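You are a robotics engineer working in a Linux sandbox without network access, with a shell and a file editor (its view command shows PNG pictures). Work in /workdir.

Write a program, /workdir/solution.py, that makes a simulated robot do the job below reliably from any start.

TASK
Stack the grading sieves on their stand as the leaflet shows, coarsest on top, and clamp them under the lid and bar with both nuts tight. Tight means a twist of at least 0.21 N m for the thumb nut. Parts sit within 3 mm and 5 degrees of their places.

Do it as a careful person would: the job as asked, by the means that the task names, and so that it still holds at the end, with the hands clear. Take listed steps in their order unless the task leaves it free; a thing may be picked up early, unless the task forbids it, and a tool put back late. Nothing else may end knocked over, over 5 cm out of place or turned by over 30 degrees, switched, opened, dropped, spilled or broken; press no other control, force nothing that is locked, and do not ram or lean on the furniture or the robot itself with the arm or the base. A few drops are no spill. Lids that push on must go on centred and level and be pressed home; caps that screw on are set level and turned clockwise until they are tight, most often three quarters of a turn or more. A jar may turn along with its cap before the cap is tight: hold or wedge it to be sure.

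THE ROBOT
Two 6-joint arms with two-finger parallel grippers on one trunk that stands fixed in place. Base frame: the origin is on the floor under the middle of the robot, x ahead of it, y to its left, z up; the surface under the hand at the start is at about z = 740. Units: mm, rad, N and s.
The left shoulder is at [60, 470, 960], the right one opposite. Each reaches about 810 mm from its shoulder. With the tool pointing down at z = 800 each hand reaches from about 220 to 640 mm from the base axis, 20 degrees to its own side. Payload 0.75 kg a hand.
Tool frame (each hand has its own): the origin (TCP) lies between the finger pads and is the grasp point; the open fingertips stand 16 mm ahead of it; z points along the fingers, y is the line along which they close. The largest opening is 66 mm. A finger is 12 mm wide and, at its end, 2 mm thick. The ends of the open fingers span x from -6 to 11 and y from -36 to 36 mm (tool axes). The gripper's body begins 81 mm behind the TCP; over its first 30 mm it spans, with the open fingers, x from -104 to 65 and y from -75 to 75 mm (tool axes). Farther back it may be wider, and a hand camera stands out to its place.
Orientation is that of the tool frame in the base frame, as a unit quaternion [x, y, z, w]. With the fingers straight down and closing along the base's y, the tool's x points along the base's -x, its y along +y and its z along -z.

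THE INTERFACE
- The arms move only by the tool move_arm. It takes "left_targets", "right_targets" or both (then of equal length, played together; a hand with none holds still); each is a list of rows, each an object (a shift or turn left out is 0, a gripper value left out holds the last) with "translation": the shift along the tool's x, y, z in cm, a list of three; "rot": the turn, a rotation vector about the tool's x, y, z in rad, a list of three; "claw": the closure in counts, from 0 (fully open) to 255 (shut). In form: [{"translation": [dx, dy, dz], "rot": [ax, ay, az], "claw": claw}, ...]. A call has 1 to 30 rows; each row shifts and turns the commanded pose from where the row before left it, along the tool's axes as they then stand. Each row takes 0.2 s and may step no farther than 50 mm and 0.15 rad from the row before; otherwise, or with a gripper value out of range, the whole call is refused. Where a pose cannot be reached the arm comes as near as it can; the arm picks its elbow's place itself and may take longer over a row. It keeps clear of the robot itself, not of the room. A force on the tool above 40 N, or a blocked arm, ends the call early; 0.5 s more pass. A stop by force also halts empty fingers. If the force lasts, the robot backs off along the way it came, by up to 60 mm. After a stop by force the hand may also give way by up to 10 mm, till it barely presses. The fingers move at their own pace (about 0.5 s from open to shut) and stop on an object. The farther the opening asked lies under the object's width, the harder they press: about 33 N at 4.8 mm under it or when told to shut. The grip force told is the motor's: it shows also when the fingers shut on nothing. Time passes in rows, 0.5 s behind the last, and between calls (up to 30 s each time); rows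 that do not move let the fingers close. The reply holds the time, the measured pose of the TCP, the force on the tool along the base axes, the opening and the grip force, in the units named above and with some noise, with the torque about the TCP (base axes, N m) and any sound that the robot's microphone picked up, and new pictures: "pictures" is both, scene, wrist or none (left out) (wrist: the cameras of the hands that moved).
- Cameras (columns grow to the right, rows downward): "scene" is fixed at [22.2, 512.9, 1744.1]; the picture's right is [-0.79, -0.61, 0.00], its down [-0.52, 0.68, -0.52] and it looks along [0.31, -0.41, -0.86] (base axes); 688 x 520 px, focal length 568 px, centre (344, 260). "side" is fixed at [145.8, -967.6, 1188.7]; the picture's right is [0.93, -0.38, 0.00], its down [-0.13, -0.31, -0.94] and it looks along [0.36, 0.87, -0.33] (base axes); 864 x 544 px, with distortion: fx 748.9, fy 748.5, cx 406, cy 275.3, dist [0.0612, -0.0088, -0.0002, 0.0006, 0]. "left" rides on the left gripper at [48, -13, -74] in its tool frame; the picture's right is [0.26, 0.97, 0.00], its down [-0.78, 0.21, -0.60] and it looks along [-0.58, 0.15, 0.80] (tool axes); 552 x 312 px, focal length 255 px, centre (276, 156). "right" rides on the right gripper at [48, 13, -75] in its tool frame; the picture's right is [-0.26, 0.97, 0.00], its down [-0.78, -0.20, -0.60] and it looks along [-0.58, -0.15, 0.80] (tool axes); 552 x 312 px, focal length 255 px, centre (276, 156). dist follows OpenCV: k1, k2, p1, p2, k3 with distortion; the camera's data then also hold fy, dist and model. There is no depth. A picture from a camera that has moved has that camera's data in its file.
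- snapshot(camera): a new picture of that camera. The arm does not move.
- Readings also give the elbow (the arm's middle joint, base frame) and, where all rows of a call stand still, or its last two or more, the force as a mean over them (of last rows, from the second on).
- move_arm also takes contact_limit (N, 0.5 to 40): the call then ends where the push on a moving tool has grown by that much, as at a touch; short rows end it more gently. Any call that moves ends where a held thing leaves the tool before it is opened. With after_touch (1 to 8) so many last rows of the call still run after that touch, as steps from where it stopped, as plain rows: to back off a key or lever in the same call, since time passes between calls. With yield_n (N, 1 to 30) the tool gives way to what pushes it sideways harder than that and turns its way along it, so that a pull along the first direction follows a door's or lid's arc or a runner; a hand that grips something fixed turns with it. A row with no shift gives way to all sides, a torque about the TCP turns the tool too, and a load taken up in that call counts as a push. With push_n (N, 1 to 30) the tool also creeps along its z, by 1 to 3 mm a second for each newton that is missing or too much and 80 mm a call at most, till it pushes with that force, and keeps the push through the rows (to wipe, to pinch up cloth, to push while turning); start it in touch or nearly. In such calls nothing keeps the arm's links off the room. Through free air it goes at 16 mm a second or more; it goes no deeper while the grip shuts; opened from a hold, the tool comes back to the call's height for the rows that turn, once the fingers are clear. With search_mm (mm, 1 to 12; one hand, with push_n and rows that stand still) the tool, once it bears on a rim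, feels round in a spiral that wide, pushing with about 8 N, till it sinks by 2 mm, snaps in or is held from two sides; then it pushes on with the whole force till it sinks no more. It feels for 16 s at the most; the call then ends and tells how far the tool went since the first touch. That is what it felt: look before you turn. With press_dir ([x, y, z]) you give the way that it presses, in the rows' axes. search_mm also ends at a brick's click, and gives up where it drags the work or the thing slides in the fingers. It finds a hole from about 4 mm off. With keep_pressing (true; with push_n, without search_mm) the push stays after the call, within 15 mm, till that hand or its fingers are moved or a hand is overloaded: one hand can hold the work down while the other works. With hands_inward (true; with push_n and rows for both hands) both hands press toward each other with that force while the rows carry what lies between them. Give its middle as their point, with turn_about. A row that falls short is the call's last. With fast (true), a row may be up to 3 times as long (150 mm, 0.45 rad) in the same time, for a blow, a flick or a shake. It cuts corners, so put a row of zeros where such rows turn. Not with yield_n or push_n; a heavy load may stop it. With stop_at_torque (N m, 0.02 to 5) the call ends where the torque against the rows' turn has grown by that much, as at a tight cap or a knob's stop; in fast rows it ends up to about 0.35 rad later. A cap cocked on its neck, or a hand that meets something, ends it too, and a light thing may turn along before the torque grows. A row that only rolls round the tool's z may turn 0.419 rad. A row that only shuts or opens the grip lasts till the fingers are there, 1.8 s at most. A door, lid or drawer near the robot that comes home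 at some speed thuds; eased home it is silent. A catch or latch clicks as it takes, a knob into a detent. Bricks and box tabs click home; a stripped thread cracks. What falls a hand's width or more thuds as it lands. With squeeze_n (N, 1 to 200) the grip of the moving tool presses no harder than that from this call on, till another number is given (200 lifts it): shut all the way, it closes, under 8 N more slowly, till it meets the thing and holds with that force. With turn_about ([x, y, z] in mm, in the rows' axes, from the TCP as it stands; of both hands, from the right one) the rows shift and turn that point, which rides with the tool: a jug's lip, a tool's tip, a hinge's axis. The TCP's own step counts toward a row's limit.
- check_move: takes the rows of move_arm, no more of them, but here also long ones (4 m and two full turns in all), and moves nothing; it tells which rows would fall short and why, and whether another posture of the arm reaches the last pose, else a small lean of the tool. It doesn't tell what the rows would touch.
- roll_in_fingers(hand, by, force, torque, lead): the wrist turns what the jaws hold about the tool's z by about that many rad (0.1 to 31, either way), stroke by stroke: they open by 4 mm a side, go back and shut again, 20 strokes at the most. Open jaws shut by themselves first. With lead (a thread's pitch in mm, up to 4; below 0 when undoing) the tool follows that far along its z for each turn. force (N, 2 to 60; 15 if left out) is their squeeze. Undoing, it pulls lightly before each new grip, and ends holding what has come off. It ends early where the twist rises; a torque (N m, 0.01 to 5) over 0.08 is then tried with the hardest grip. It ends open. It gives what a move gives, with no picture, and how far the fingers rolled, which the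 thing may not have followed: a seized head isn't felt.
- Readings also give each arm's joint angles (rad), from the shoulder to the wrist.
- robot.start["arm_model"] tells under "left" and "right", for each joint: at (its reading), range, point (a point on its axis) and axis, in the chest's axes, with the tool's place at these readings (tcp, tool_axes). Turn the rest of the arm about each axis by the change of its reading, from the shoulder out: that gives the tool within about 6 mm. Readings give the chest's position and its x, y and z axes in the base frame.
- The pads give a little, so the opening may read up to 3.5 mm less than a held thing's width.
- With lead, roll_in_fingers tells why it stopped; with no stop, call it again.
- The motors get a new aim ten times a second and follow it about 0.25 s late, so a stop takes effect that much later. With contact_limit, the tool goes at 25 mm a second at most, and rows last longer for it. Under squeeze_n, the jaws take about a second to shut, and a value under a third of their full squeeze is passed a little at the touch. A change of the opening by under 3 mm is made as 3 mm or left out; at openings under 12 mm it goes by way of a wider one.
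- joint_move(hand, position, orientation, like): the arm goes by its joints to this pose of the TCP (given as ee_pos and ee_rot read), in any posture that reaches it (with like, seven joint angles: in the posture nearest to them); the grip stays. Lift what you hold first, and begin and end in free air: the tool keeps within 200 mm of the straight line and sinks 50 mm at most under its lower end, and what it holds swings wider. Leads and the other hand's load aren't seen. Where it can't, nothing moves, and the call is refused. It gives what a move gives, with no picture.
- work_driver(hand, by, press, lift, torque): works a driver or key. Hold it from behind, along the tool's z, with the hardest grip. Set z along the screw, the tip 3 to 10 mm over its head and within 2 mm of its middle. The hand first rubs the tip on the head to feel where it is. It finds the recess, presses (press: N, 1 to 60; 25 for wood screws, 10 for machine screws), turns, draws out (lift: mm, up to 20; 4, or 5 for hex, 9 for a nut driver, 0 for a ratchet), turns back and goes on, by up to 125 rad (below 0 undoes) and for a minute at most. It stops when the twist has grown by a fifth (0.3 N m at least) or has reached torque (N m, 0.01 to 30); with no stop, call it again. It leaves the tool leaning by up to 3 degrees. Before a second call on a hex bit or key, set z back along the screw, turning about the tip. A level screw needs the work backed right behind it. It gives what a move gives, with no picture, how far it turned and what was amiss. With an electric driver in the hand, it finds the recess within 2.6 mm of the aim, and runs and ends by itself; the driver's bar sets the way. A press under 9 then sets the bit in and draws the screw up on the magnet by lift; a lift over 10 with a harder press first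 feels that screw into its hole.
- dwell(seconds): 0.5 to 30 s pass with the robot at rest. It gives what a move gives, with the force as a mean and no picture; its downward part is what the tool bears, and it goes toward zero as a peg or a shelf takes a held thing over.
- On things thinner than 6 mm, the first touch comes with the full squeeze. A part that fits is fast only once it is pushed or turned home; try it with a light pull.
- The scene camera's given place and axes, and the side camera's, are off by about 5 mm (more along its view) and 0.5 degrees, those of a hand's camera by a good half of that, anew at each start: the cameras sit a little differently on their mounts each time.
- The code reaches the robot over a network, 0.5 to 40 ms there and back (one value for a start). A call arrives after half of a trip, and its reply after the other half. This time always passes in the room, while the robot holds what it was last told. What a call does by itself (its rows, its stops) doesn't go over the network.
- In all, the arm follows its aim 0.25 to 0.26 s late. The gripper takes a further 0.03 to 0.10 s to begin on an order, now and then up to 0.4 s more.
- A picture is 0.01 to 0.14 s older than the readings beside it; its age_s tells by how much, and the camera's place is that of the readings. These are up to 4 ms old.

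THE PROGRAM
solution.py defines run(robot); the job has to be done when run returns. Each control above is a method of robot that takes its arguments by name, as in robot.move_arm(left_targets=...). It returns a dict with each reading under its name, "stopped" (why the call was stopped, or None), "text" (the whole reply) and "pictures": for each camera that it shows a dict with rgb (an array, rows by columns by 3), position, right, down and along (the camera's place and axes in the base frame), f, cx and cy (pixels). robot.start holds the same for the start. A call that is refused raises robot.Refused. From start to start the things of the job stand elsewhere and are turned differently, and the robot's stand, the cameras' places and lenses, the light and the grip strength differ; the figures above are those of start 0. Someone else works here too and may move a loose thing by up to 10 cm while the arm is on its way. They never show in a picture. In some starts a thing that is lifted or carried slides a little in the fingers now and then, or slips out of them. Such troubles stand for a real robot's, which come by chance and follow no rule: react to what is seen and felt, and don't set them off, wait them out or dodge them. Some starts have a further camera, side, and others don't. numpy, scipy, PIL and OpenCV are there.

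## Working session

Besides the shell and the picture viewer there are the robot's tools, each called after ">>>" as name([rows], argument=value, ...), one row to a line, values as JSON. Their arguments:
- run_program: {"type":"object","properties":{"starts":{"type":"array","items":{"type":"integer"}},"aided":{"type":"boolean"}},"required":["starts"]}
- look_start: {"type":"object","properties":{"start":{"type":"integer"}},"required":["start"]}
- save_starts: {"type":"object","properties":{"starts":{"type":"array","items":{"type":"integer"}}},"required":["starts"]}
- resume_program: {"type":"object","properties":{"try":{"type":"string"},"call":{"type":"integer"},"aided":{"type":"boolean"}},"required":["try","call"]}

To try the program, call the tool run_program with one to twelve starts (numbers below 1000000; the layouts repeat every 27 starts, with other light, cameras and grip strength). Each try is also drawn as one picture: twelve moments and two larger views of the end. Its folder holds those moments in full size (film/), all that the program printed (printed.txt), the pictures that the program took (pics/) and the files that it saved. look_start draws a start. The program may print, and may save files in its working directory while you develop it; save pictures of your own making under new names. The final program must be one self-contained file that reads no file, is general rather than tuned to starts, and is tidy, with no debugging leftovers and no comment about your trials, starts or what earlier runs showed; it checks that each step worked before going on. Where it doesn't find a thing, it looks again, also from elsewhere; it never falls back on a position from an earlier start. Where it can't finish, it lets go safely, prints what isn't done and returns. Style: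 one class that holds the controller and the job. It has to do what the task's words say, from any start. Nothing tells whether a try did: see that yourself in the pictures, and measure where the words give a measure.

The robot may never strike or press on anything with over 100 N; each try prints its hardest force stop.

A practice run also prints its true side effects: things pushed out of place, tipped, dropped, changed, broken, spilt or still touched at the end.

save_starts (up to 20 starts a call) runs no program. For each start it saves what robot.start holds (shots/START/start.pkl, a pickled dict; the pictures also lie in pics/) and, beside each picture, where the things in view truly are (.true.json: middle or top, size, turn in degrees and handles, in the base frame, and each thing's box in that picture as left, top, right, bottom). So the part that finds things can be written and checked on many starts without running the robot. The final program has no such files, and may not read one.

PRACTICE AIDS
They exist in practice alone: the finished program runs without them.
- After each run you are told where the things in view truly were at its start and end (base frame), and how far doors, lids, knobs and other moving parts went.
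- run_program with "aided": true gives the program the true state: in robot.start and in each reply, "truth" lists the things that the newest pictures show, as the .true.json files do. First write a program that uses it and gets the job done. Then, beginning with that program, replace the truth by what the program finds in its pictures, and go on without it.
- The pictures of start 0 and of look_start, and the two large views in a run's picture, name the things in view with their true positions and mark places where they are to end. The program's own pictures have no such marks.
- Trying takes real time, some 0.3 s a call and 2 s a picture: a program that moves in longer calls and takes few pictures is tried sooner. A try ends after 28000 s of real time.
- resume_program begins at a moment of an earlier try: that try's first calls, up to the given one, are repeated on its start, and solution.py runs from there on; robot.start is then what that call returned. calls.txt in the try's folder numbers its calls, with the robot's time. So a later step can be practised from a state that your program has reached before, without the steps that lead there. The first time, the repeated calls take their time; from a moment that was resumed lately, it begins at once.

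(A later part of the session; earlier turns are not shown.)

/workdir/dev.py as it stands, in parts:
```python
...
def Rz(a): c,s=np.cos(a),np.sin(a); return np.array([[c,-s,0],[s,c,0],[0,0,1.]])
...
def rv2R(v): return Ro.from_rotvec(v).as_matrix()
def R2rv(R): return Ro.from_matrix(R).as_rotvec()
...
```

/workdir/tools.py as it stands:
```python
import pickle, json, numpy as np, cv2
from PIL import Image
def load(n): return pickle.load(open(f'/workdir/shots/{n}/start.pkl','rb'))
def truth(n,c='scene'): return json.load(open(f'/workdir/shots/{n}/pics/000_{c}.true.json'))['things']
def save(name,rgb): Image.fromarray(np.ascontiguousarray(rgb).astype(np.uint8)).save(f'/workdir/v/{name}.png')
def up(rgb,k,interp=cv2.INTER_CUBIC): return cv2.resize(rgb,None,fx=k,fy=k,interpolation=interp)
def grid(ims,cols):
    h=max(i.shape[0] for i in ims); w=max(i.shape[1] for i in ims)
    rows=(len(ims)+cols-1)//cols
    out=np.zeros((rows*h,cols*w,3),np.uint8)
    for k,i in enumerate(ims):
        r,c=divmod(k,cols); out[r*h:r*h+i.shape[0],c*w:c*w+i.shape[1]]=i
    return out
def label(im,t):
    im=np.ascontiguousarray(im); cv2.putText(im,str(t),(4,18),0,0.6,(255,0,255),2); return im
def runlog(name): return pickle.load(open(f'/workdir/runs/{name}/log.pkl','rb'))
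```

View /workdir/v/a.png

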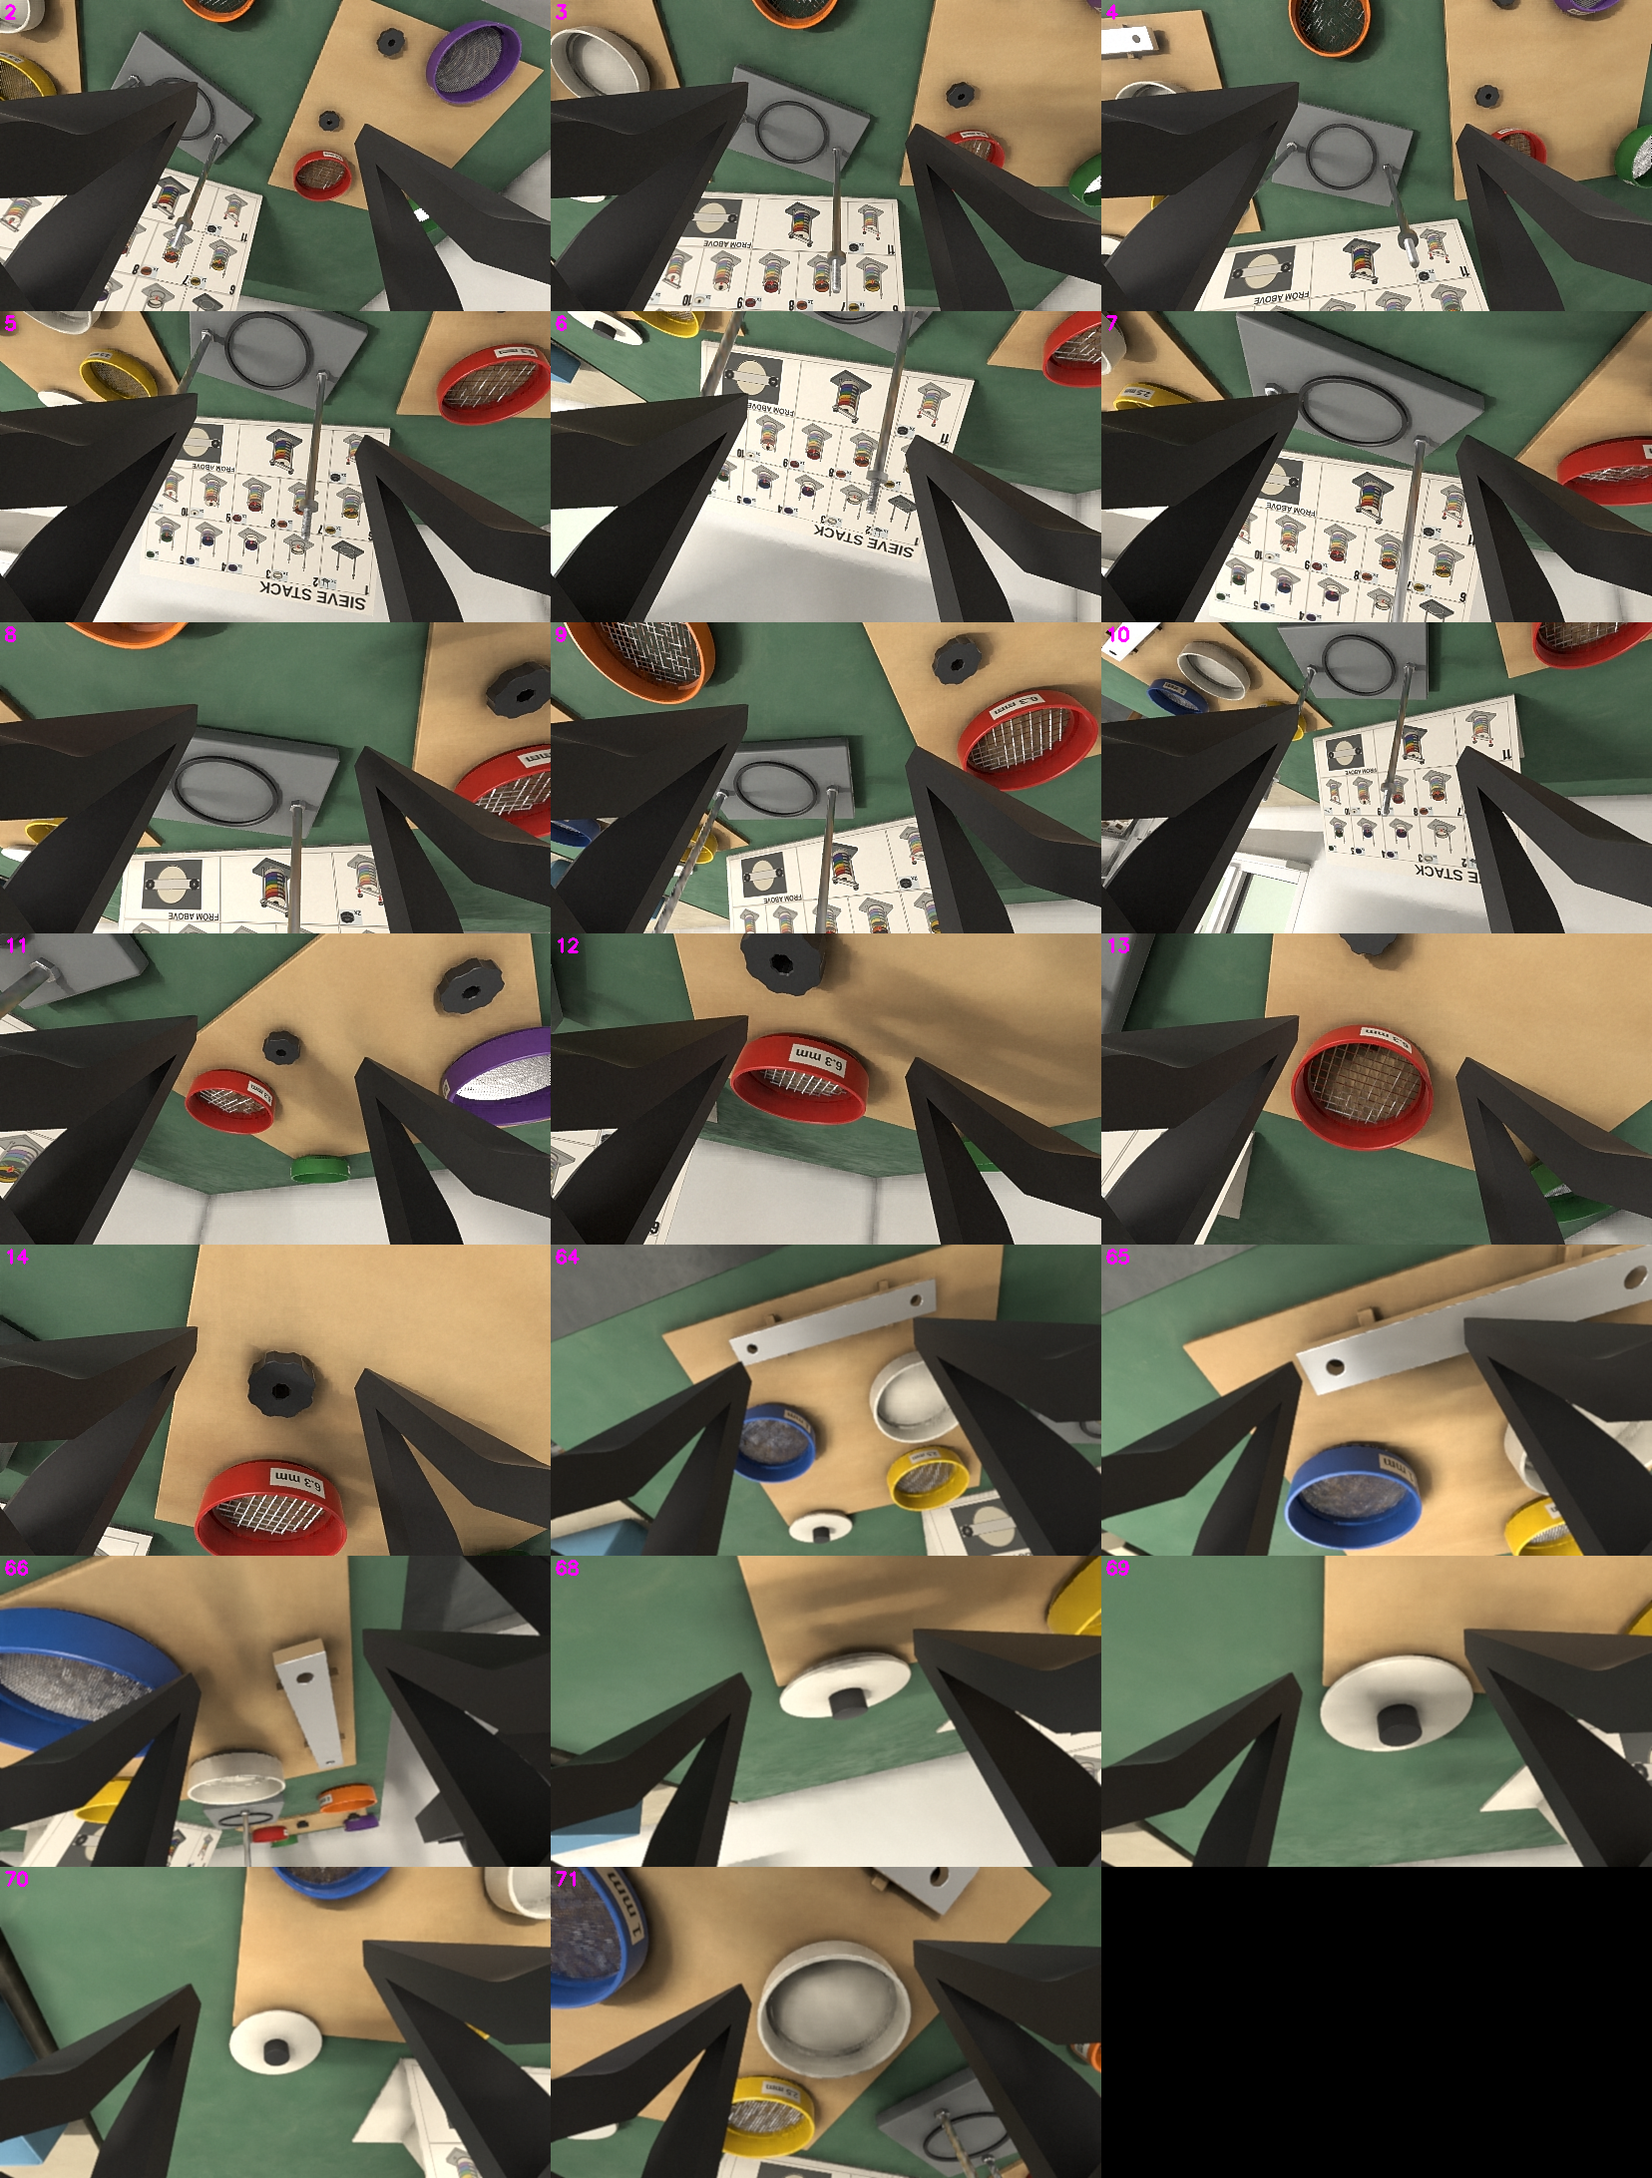

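```bash
cd /workdir; python3 -c "
from tools import *
L=runlog('004_start9')
g=lambda i: L[i]['r']['pictures'][L[i]['h']]['rgb']
s=load(13)['pictures']; 
save('a',grid([up(g(12)[0:200,150:350],4),up(g(14)[90:290,180:380],4),up(g(7)[40:240,160:360],4),up(g(4)[100:300,180:380],4),up(g(68)[60:210,200:400],4),up(g(66)[60:210,200:400],4)],2))
"
```

```text
(no output)
```

View /workdir/v/a.png

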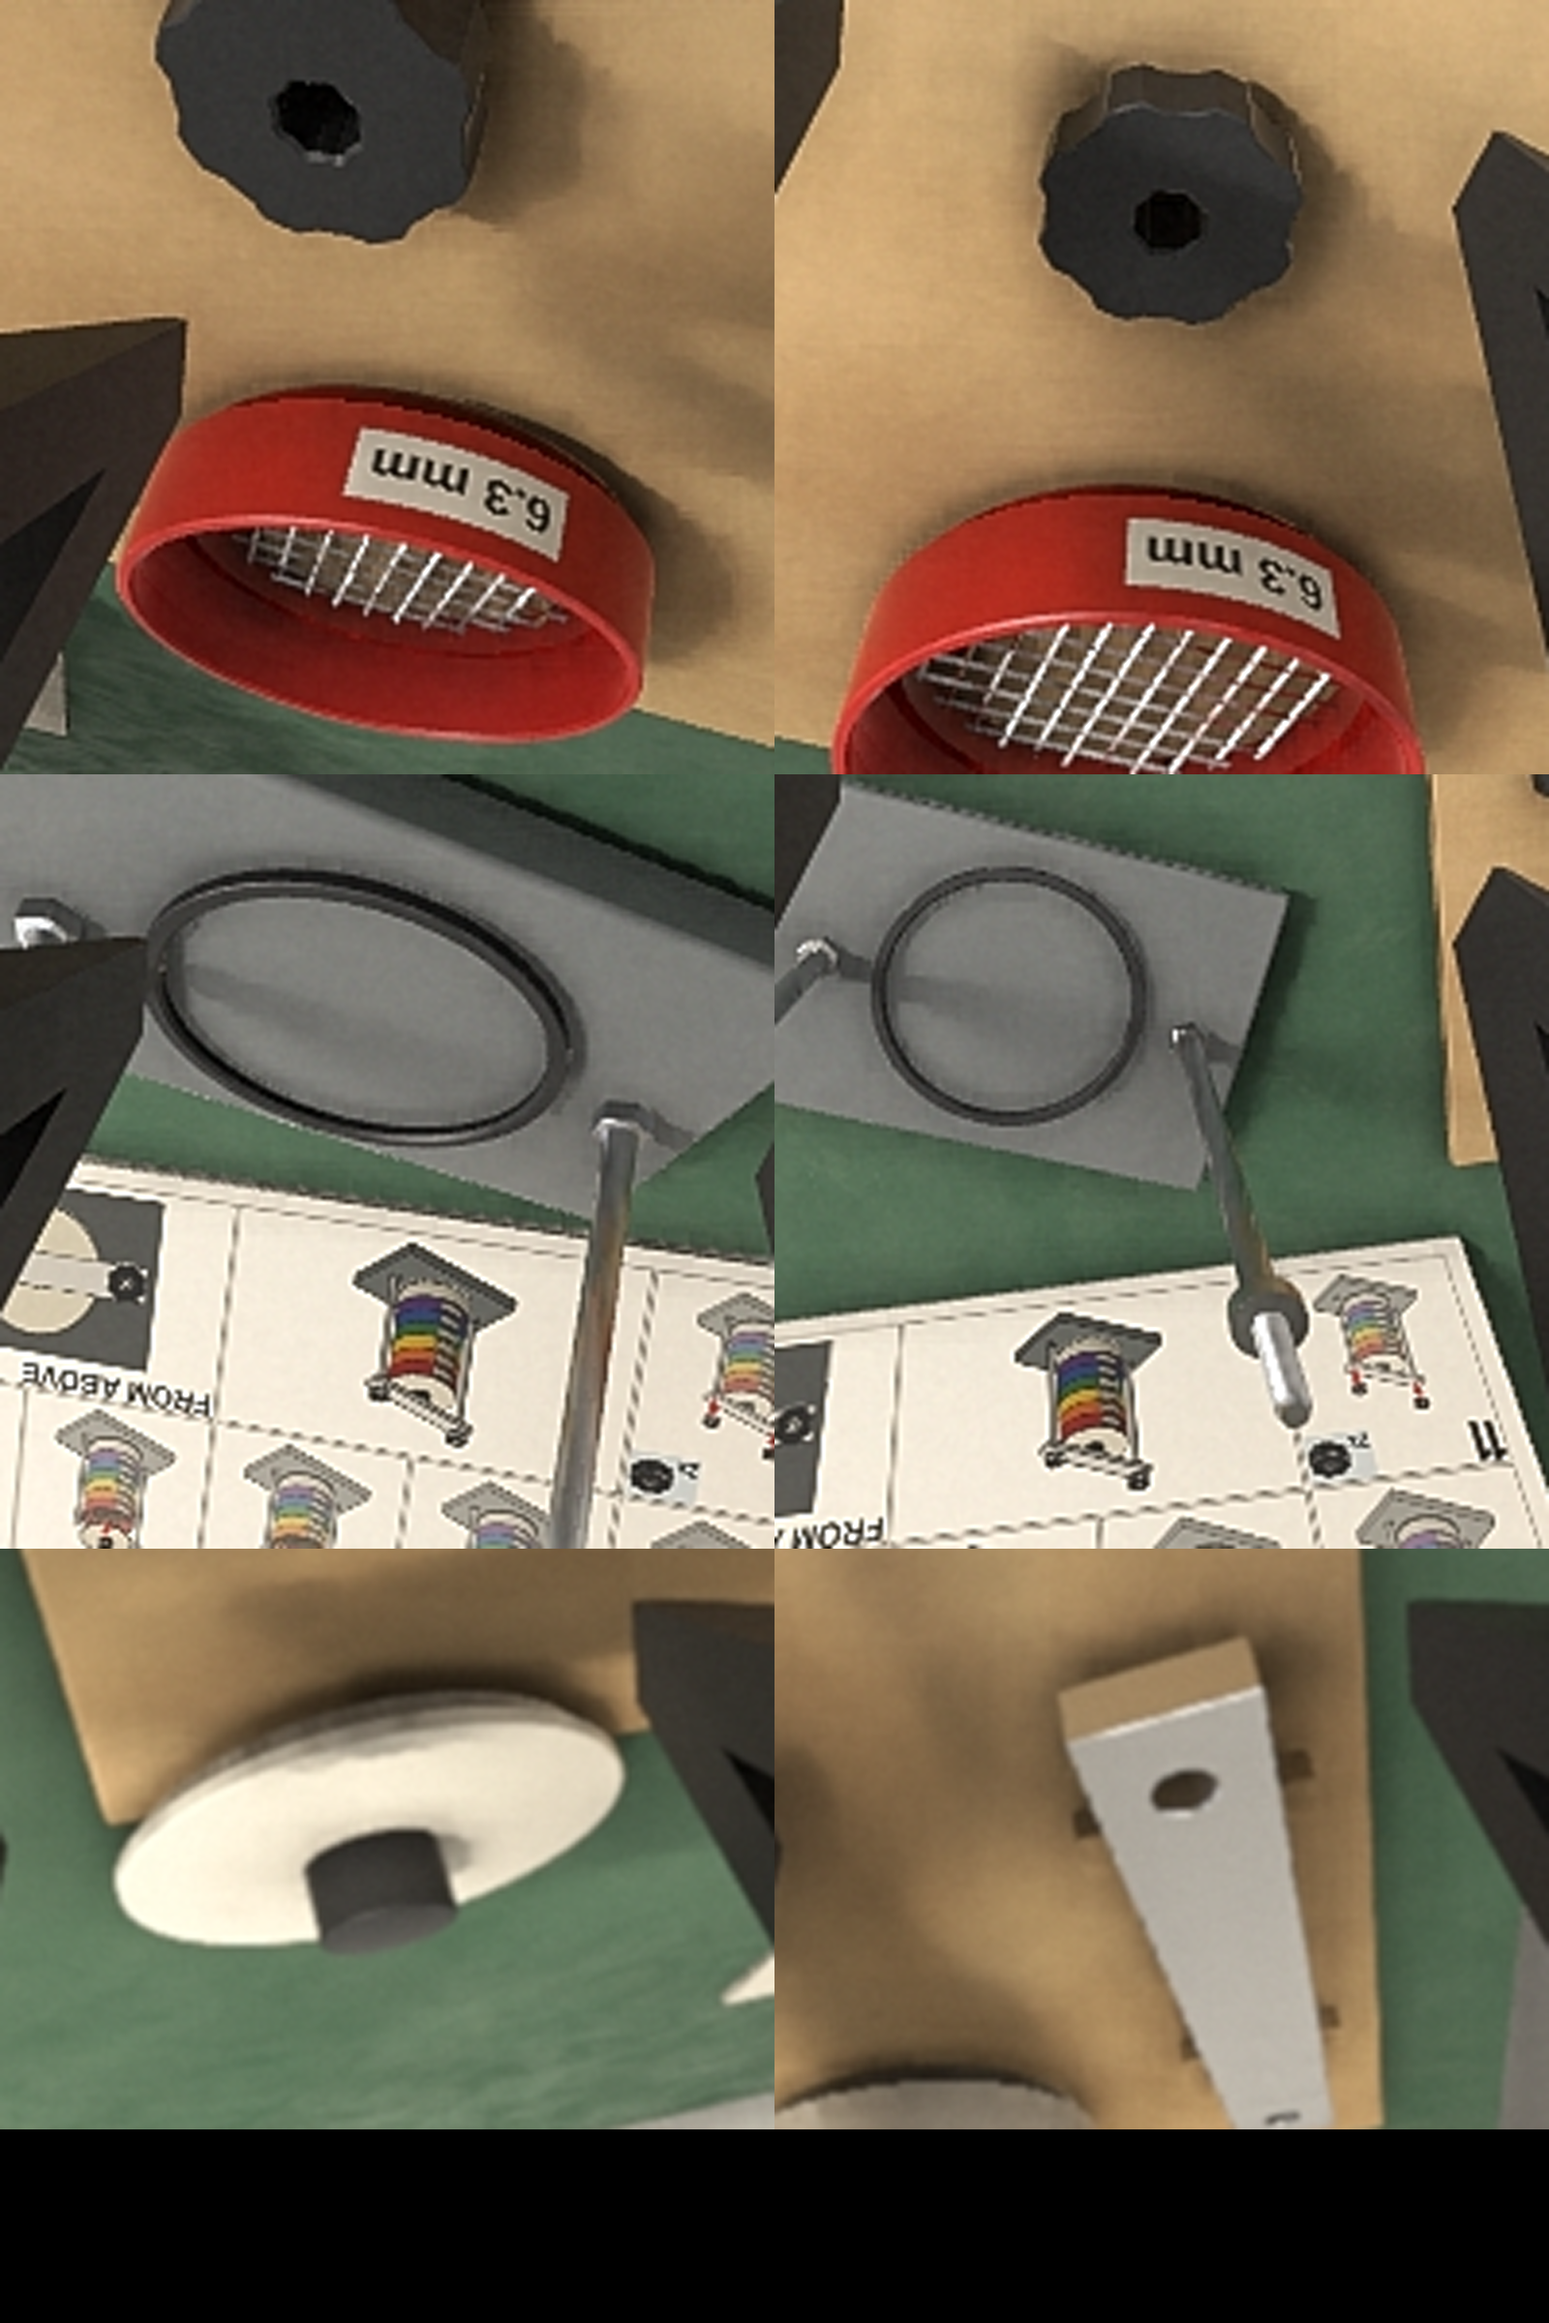

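```bash
cd /workdir; cat > fit0.py <<'E'
from dev import *
from tools import *
import cv2
from scipy.ndimage import map_coordinates
class View:
    def __init__(s,pic):
        s.rgb=pic['rgb']; s.f=pic['f']; s.c=np.array([pic['cx'],pic['cy']])-0.5
        R=np.array([pic['right'],pic['down'],pic['along']]).T; u,_,vt=np.linalg.svd(R); s.R=u@vt; s.p=np.array(pic['position'],float)
        s.img=cv2.GaussianBlur(s.rgb.astype(np.float32),(0,0),0.7); s.free=np.ones(s.rgb.shape[:2],bool)
    def proj(s,X,p=None,R=None):
        p=s.p if p is None else p; R=s.R if R is None else R
        Y=(X-p)@R; z=np.maximum(Y[...,2:],1); return Y[...,:2]/z*s.f+s.c
    def sample(s,uv,img=None):
        img=s.img if img is None else img
        sh=uv.shape[:-1]; m=uv.reshape(-1,2).astype(np.float32); n=len(m); k=(n+999)//1000; m=np.resize(m,(k*1000,2)).reshape(k,1000,2)
        o=cv2.remap(img,m[...,0],m[...,1],cv2.INTER_LINEAR,borderMode=cv2.BORDER_REPLICATE)
        return o.reshape(k*1000,-1)[:n].reshape(*sh,-1)
    def inside(s,uv,m=2):
        h,w=s.free.shape; o=(uv[:,0]>m)&(uv[:,0]<w-1-m)&(uv[:,1]>m)&(uv[:,1]<h-1-m)
        i=np.clip(np.round(uv).astype(int),0,[w-1,h-1]); return o&s.free[i[:,1],i[:,0]]
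def circle(r,z,n=72,c=(0,0)):
    a=np.arange(n)*2*np.pi/n; return np.c_[c[0]+r*np.cos(a),c[1]+r*np.sin(a),np.full(n,z)],np.c_[-np.sin(a),np.cos(a),0*a]
def seg(a,b,step=6):
    a=np.array(a,float);b=np.array(b,float);n=max(2,int(np.linalg.norm(b-a)/step)); t=(np.arange(n)+.5)/n
    return a+t[:,None]*(b-a),np.tile((b-a)/np.linalg.norm(b-a),(n,1))
def cat(L): return np.vstack([l[0] for l in L]),np.vstack([l[1] for l in L])
def sel(e,m): return e[0][m],e[1][m]
def facing(e,eye,c=(0,0)):
    n=e[0][:,:2]-c; return np.einsum('ij,ij->i',n,eye[:2]-e[0][:,:2])>0
def cyl(r,z0,z1,eye,c=(0,0),n=72):
    t=circle(r,z1,n,c); b=circle(r,z0,n,c); return cat([sel(t,~facing(t,eye,c)),sel(b,facing(b,eye,c))])
def rod(r,z0,z1,eye,c):
    d=eye[:2]-c; d/=np.linalg.norm(d); n=np.array([-d[1],d[0]])*r
    return cat([seg([*(c+k*n),z0],[*(c+k*n),z1],8) for k in (1,-1)])
def rect(a,b,z):
    C=[(a,b,z),(-a,b,z),(-a,-b,z),(a,-b,z)]; return cat([seg(C[i],C[(i+1)%4]) for i in range(4)])
def box(a,b,z0,z1,eye):
    C=np.array([(a,b),(-a,b),(-a,-b),(a,-b)],float); L=[]
    for i in range(4):
        p,q=C[i],C[(i+1)%4]; n=np.array([q[1]-p[1],p[0]-q[0]]); z=z0 if n@(eye[:2]-p)>0 else z1
        L.append(seg([*p,z],[*q,z]))
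    return cat(L)
def fingerfree(rgb):
    g=cv2.GaussianBlur(rgb,(0,0),1.5).astype(int); return g
def measure(v,uv,nrm,w,thr=3):
    t=np.arange(-w-1,w+1.01,0.5); P=v.sample(uv[:,None]+t[None,:,None]*nrm[:,None]); g=np.linalg.norm(P[:,2:]-P[:,:-2],axis=2); t=t[1:-1]
    sc=np.sqrt(g[:,1:-1])*np.exp(-0.5*(t[1:-1]/(w*0.9))**2)*((g[:,1:-1]>=g[:,2:])&(g[:,1:-1]>=g[:,:-2]))
    k=sc.argmax(1)+1; i=np.arange(len(k)); a,b,c=g[i,k-1],g[i,k],g[i,k+1]
    d=t[k]+0.25*(a-c)/np.minimum(a-2*b+c,-1e-6)
    return d,(b>thr)&(sc.max(1)>0)
def draw(v,X,k=3,col=(255,0,255),im=None,**kw):
    im=up(v.rgb,k) if im is None else im
    for u in (v.proj(X,**kw)+.5)*k-.5:
        if abs(u).max()<5000: cv2.circle(im,tuple(int(round(a)) for a in u),1,col,-1)
    return im
G=dict(r=49,z0=4,z1=29,bt=16,ro=50,ri=46,rz=20,px=70,pr=4,ba=95,bb=65)
def model(name,eye,G=G):
    if 'sieve stand'==name:
        ro=circle(G['ro'],G['rz']); ri=circle(G['ri'],G['rz'])
        return cat([rect(G['ba'],G['bb'],G['bt']),sel(ro,~facing(ro,eye)),sel(ri,facing(ri,eye))]+[rod(G['pr'],30,195,eye,np.array([k*G['px'],0.])) for k in (1,-1)])
    if name in('grading sieve','catch pan'): return cyl(G['r'],G['z0'],G['z1'],eye)
    if name=='parts board': return rect(150,165,8)
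def things(n):
    T={}
    for c in ['scene','side','left','right']:
        for t in truth(n,c): T[(t['name'],tuple(t['centre']))]=t
    return [dict(name=t['name'],p=np.array([*t['centre'][:2],t['foot_top_z'][0]]),R=Rz(np.radians(t['yaw']))) for t in T.values() if not t['tilt'] and model(t['name'],np.array([0,0,500.])) is not None]
def world(W,eye,G=G):
    L=[]
    for o in W:
        X,T=model(o['name'],o['R'].T@(eye-o['p']),G); L.append((X@o['R'].T+o['p'],T@o['R'].T))
    return cat(L)
def normals(v,X,T,**k):
    uv=v.proj(X,**k); d=v.proj(X+T*.2,**k)-uv; d/=np.linalg.norm(d,axis=1)[:,None]+1e-9; return uv,np.c_[d[:,1],-d[:,0]]
def coarse(v,X,T,span=7):
    g=cv2.GaussianBlur(v.rgb.astype(np.float32),(0,0),2); gx=cv2.Sobel(g,-1,1,0)/8; gy=cv2.Sobel(g,-1,0,1)/8
    J=np.dstack([(gx*gx).sum(2),(gx*gy).sum(2),(gy*gy).sum(2)]); J=J/(J[...,:1]+J[...,2:]+12)*v.free[...,None]; J=J.astype(np.float32)
    m=((X-v.p)@v.R[:,2]>30)&v.inside(v.proj(X),-30); X,T=X[m],T[m]; uv,n=normals(v,X,T); N=np.c_[n[:,0]**2,2*n[:,0]*n[:,1],n[:,1]**2]
    def sc(e):
        u=v.proj(X,R=v.R@rv2R(e)); return ((v.sample(u,J)*N).sum(1)-0.25)[v.inside(u)].sum()
    a=np.radians(np.arange(-span,span+.1,.7)); C=[(x,y,z) for x in a for y in a for z in np.radians([-4,-2,0,2,4])]
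    e=max(C,key=sc); v.R=v.R@rv2R(e)
def fitcam(v,W,ws=(8,8,5,5,3,3,2,2,2)):
    for w in ws:
        X,T=world(W,v.p); m=((X-v.p)@v.R[:,2]>30)&v.inside(v.proj(X)); X,T=X[m],T[m]; uv,n=normals(v,X,T); d,o=measure(v,uv,n,w); X,uv,n,d=X[o],uv[o],n[o],d[o]
        J=np.array([((v.proj(X,v.p+e[:3],rv2R(e[3:]/200)@v.R)-uv)*n).sum(1) for e in np.eye(6)*.05]).T/.05; x=np.zeros(6)
        for it in range(6):
            r=d-J@x; wt=1/(1+(r/(w*.2))**2)**2; H=J.T@(J*wt[:,None])+np.eye(6)*1e-3; x=np.linalg.solve(H,J.T@(wt*d))
        v.p=v.p+x[:3]; v.R=rv2R(x[3:]/200)@v.R
    return (abs(r)<.6).sum(),m.sum(),np.sqrt(np.diag(np.linalg.inv(H)))*.4
E
cat > t1.py <<'E'
from fit0 import *
L=runlog('004_start9'); W=things(9)
I=[i for i,e in enumerate(L) if e['h']=='left' and e['r'].get('pictures')]
S=np.array([L[i]['r']['pictures']['left']['rgb'] for i in I]).astype(float)
fm=(np.percentile(S.max(3),85,axis=0)<85).astype(np.uint8); free=cv2.dilate(fm,np.ones((7,7)))==0
out={};ims=[]
for i in I:
    v=View(L[i]['r']['pictures']['left']); v.free=free; p0,R0=v.p.copy(),v.R.copy()
    coarse(v,*world(W,v.p)); q=fitcam(v,W); out[i]=(v.p,v.R,q)
    print(i,q[0],q[1],v.p-p0,np.degrees(R2rv(v.R@R0.T)),q[2].max().round(2))
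    if i in (2,4,7,13,20,30): ims.append(draw(v,world(W,v.p)[0],2))
pickle.dump((out,free),open('cal9.pkl','wb')); save('a',grid(ims,2))
E
time python3 t1.py
```

```text
2 234 364 [-6.15 -8.47 -4.31] [-1.64 -0.8   3.17] 0.45
3 201 309 [-2.52 -6.32 -0.95] [-1.82  0.38  3.57] 0.48
4 227 378 [-3.07  2.02 -2.64] [-1.88 -0.19  2.82] 0.43
5 245 385 [-1.54 -3.94  1.46] [-2.93  1.05  3.44] 0.44
6 107 208 [ 7.77 -7.67 10.91] [-3.02  3.34  3.73] 0.64
7 125 277 [-4.59 -5.75  0.35] [-2.37  0.48  3.92] 0.34
8 134 228 [-3.76 -3.9  -2.32] [-2.24  0.01  4.45] 0.22
9 229 430 [-5.31 -6.97 -1.1 ] [-1.78 -0.28  4.47] 0.16
10 248 480 [-6.24 -4.77  0.31] [-2.64  0.13  3.89] 0.44
11 105 140 [ 1.99 -6.68 -4.33] [-1.22 -0.84  4.21] 0.37
12 43 72 [ 3.37 13.49 -7.46] [-0.31 -2.39 -2.35] 9.53
13 63 84 [-0.86 -6.18 -4.45] [-0.79 -1.44  4.19] 0.95
14 40 53 [ 0.49 -3.04  5.86] [-2.82  0.86  4.73] 1.07
16 53 85 [-7.43 -3.13 -2.05] [-0.21 -2.42  2.73] 1.18
17 68 102 [-12.57 -24.71  -3.67] [ 1.56 -1.81 -0.23] 3.75
18 52 66 [ 10.63 -19.06 -15.99] [ 4.37 -1.78  7.63] 2.69
19 55 68 [ 3.37 -4.68 -2.18] [-0.95 -0.58  4.49] 1.16
20 48 58 [-1.94  8.28 -8.04] [-3.03 -2.52  0.87] 10.46
21 116 194 [-2.86 -7.95 -1.02] [-1.17 -0.89  3.88] 0.29
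22 80 145 [-2.3  -4.38 -1.28] [-1.42 -1.25  3.35] 0.6
23 158 304 [-8.   -2.79 -4.49] [-2.3  -1.03  3.99] 0.25
24 37 84 [-5.08 -4.03 -1.15] [-1.61 -1.64  0.17] 0.4
25 72 152 [ 0.1   2.14 -2.65] [-1.69  0.59  3.75] 0.3
26 57 63 [-0.47 -6.63 -6.86] [ 0.8  -2.33  4.23] 1.9
27 77 93 [ 4.93 -5.59 -1.1 ] [-0.32 -0.88  4.3 ] 1.78
28 65 97 [-13.44 -26.87   0.3 ] [ 2.14 -3.06 -0.79] 3.54
29 75 97 [  6.87 -18.13  -4.56] [ 0.78 -0.37  4.5 ] 1.62
30 245 423 [-5.61 -1.47 -4.15] [-2.37 -0.99  3.45] 0.34
32 112 137 [  2.19 -15.96 -10.62] [ 1.58 -1.02  3.78] 1.79
33 29 31 [-1.35  0.3  -2.71] [-1.14 -1.5   1.66] 9.93
34 309 643 [-2.12 -2.03 -4.14] [-1.79 -0.22  3.99] 0.33
36 93 122 [ 5.67 -8.89 -2.79] [ 0.33 -0.32  4.09] 1.81
37 90 134 [ -6.   -11.28  -1.61] [-0.1  -1.8   4.27] 0.84
38 116 131 [ 2.87 -8.3  -5.05] [-0.82 -0.69  4.57] 0.36
39 59 85 [-10.91 -11.68 -11.95] [ 1.   -2.84  2.75] 0.99
40 148 247 [-5.03 -2.84 -3.53] [-2.06 -0.92  3.23] 0.47
41 62 78 [ 8.95 -6.24  2.95] [-0.23  0.31  4.28] 3.17
42 28 36 [ -6.93 -12.72  -4.51] [ 3.65 -3.37  4.03] 11.04
43 105 144 [-1.31 -8.55 -4.67] [-1.55 -1.3   4.03] 0.44
44 43 59 [-15.68 -24.93 -21.62] [ 3.11 -5.94  5.15] 4.18
45 37 60 [  1.75  -5.25 -15.5 ] [0.9 0.9 1.7] 1.46
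46 94 115 [-3.95 -2.07 -5.36] [-1.75 -1.26  3.16] 0.83
47 37 46 [-9.78 -9.18 -7.7 ] [ 0.54 -2.96  2.71] 2.43
48 45 63 [ 4.5   0.63 -1.73] [-1.38  0.57  3.29] 2.36
50 73 99 [-1.13 -4.83 -4.93] [-1.   -1.16  3.06] 1.15
51 70 86 [ -2.4  -20.35  -8.78] [ 2.99 -2.27  4.18] 2.06
52 35 54 [-11.91 -11.17 -12.38] [ 1.59 -2.3   1.81] 4.09
53 88 111 [ 4.52 -3.18 -1.97] [-2.1  -0.61  3.79] 2.06
54 147 185 [ 0.1  -5.8  -1.26] [-1.72 -0.42  3.76] 0.43
55 106 182 [-7.62  3.09 -8.76] [-3.23 -2.49  3.17] 0.58
56 162 210 [-1.64 -3.22 -2.53] [-2.42 -0.76  3.56] 0.37
57 45 93 [-14.8  -36.86 -13.03] [ 6.61 -4.89  2.9 ] 1.52
58 142 233 [-5.75 -4.36 -1.54] [-2.3  -0.37  3.6 ] 0.36
59 233 473 [-7.83 -3.46 -4.53] [-2.4  -0.82  3.78] 0.32
60 123 211 [-5.6  -3.29 -6.2 ] [-2.12 -1.03  3.52] 0.33
61 60 77 [ 1.88 -9.96 -9.65] [ 0.85 -1.57  4.28] 1.08
62 81 117 [ -3.89 -29.    -8.58] [ 3.41 -2.4   3.24] 2.88
63 61 104 [-25.85 -32.37 -14.12] [ 4.93 -5.36  1.85] 2.53
real	0m15.184s
user	0m14.631s
sys	0m0.583s
```

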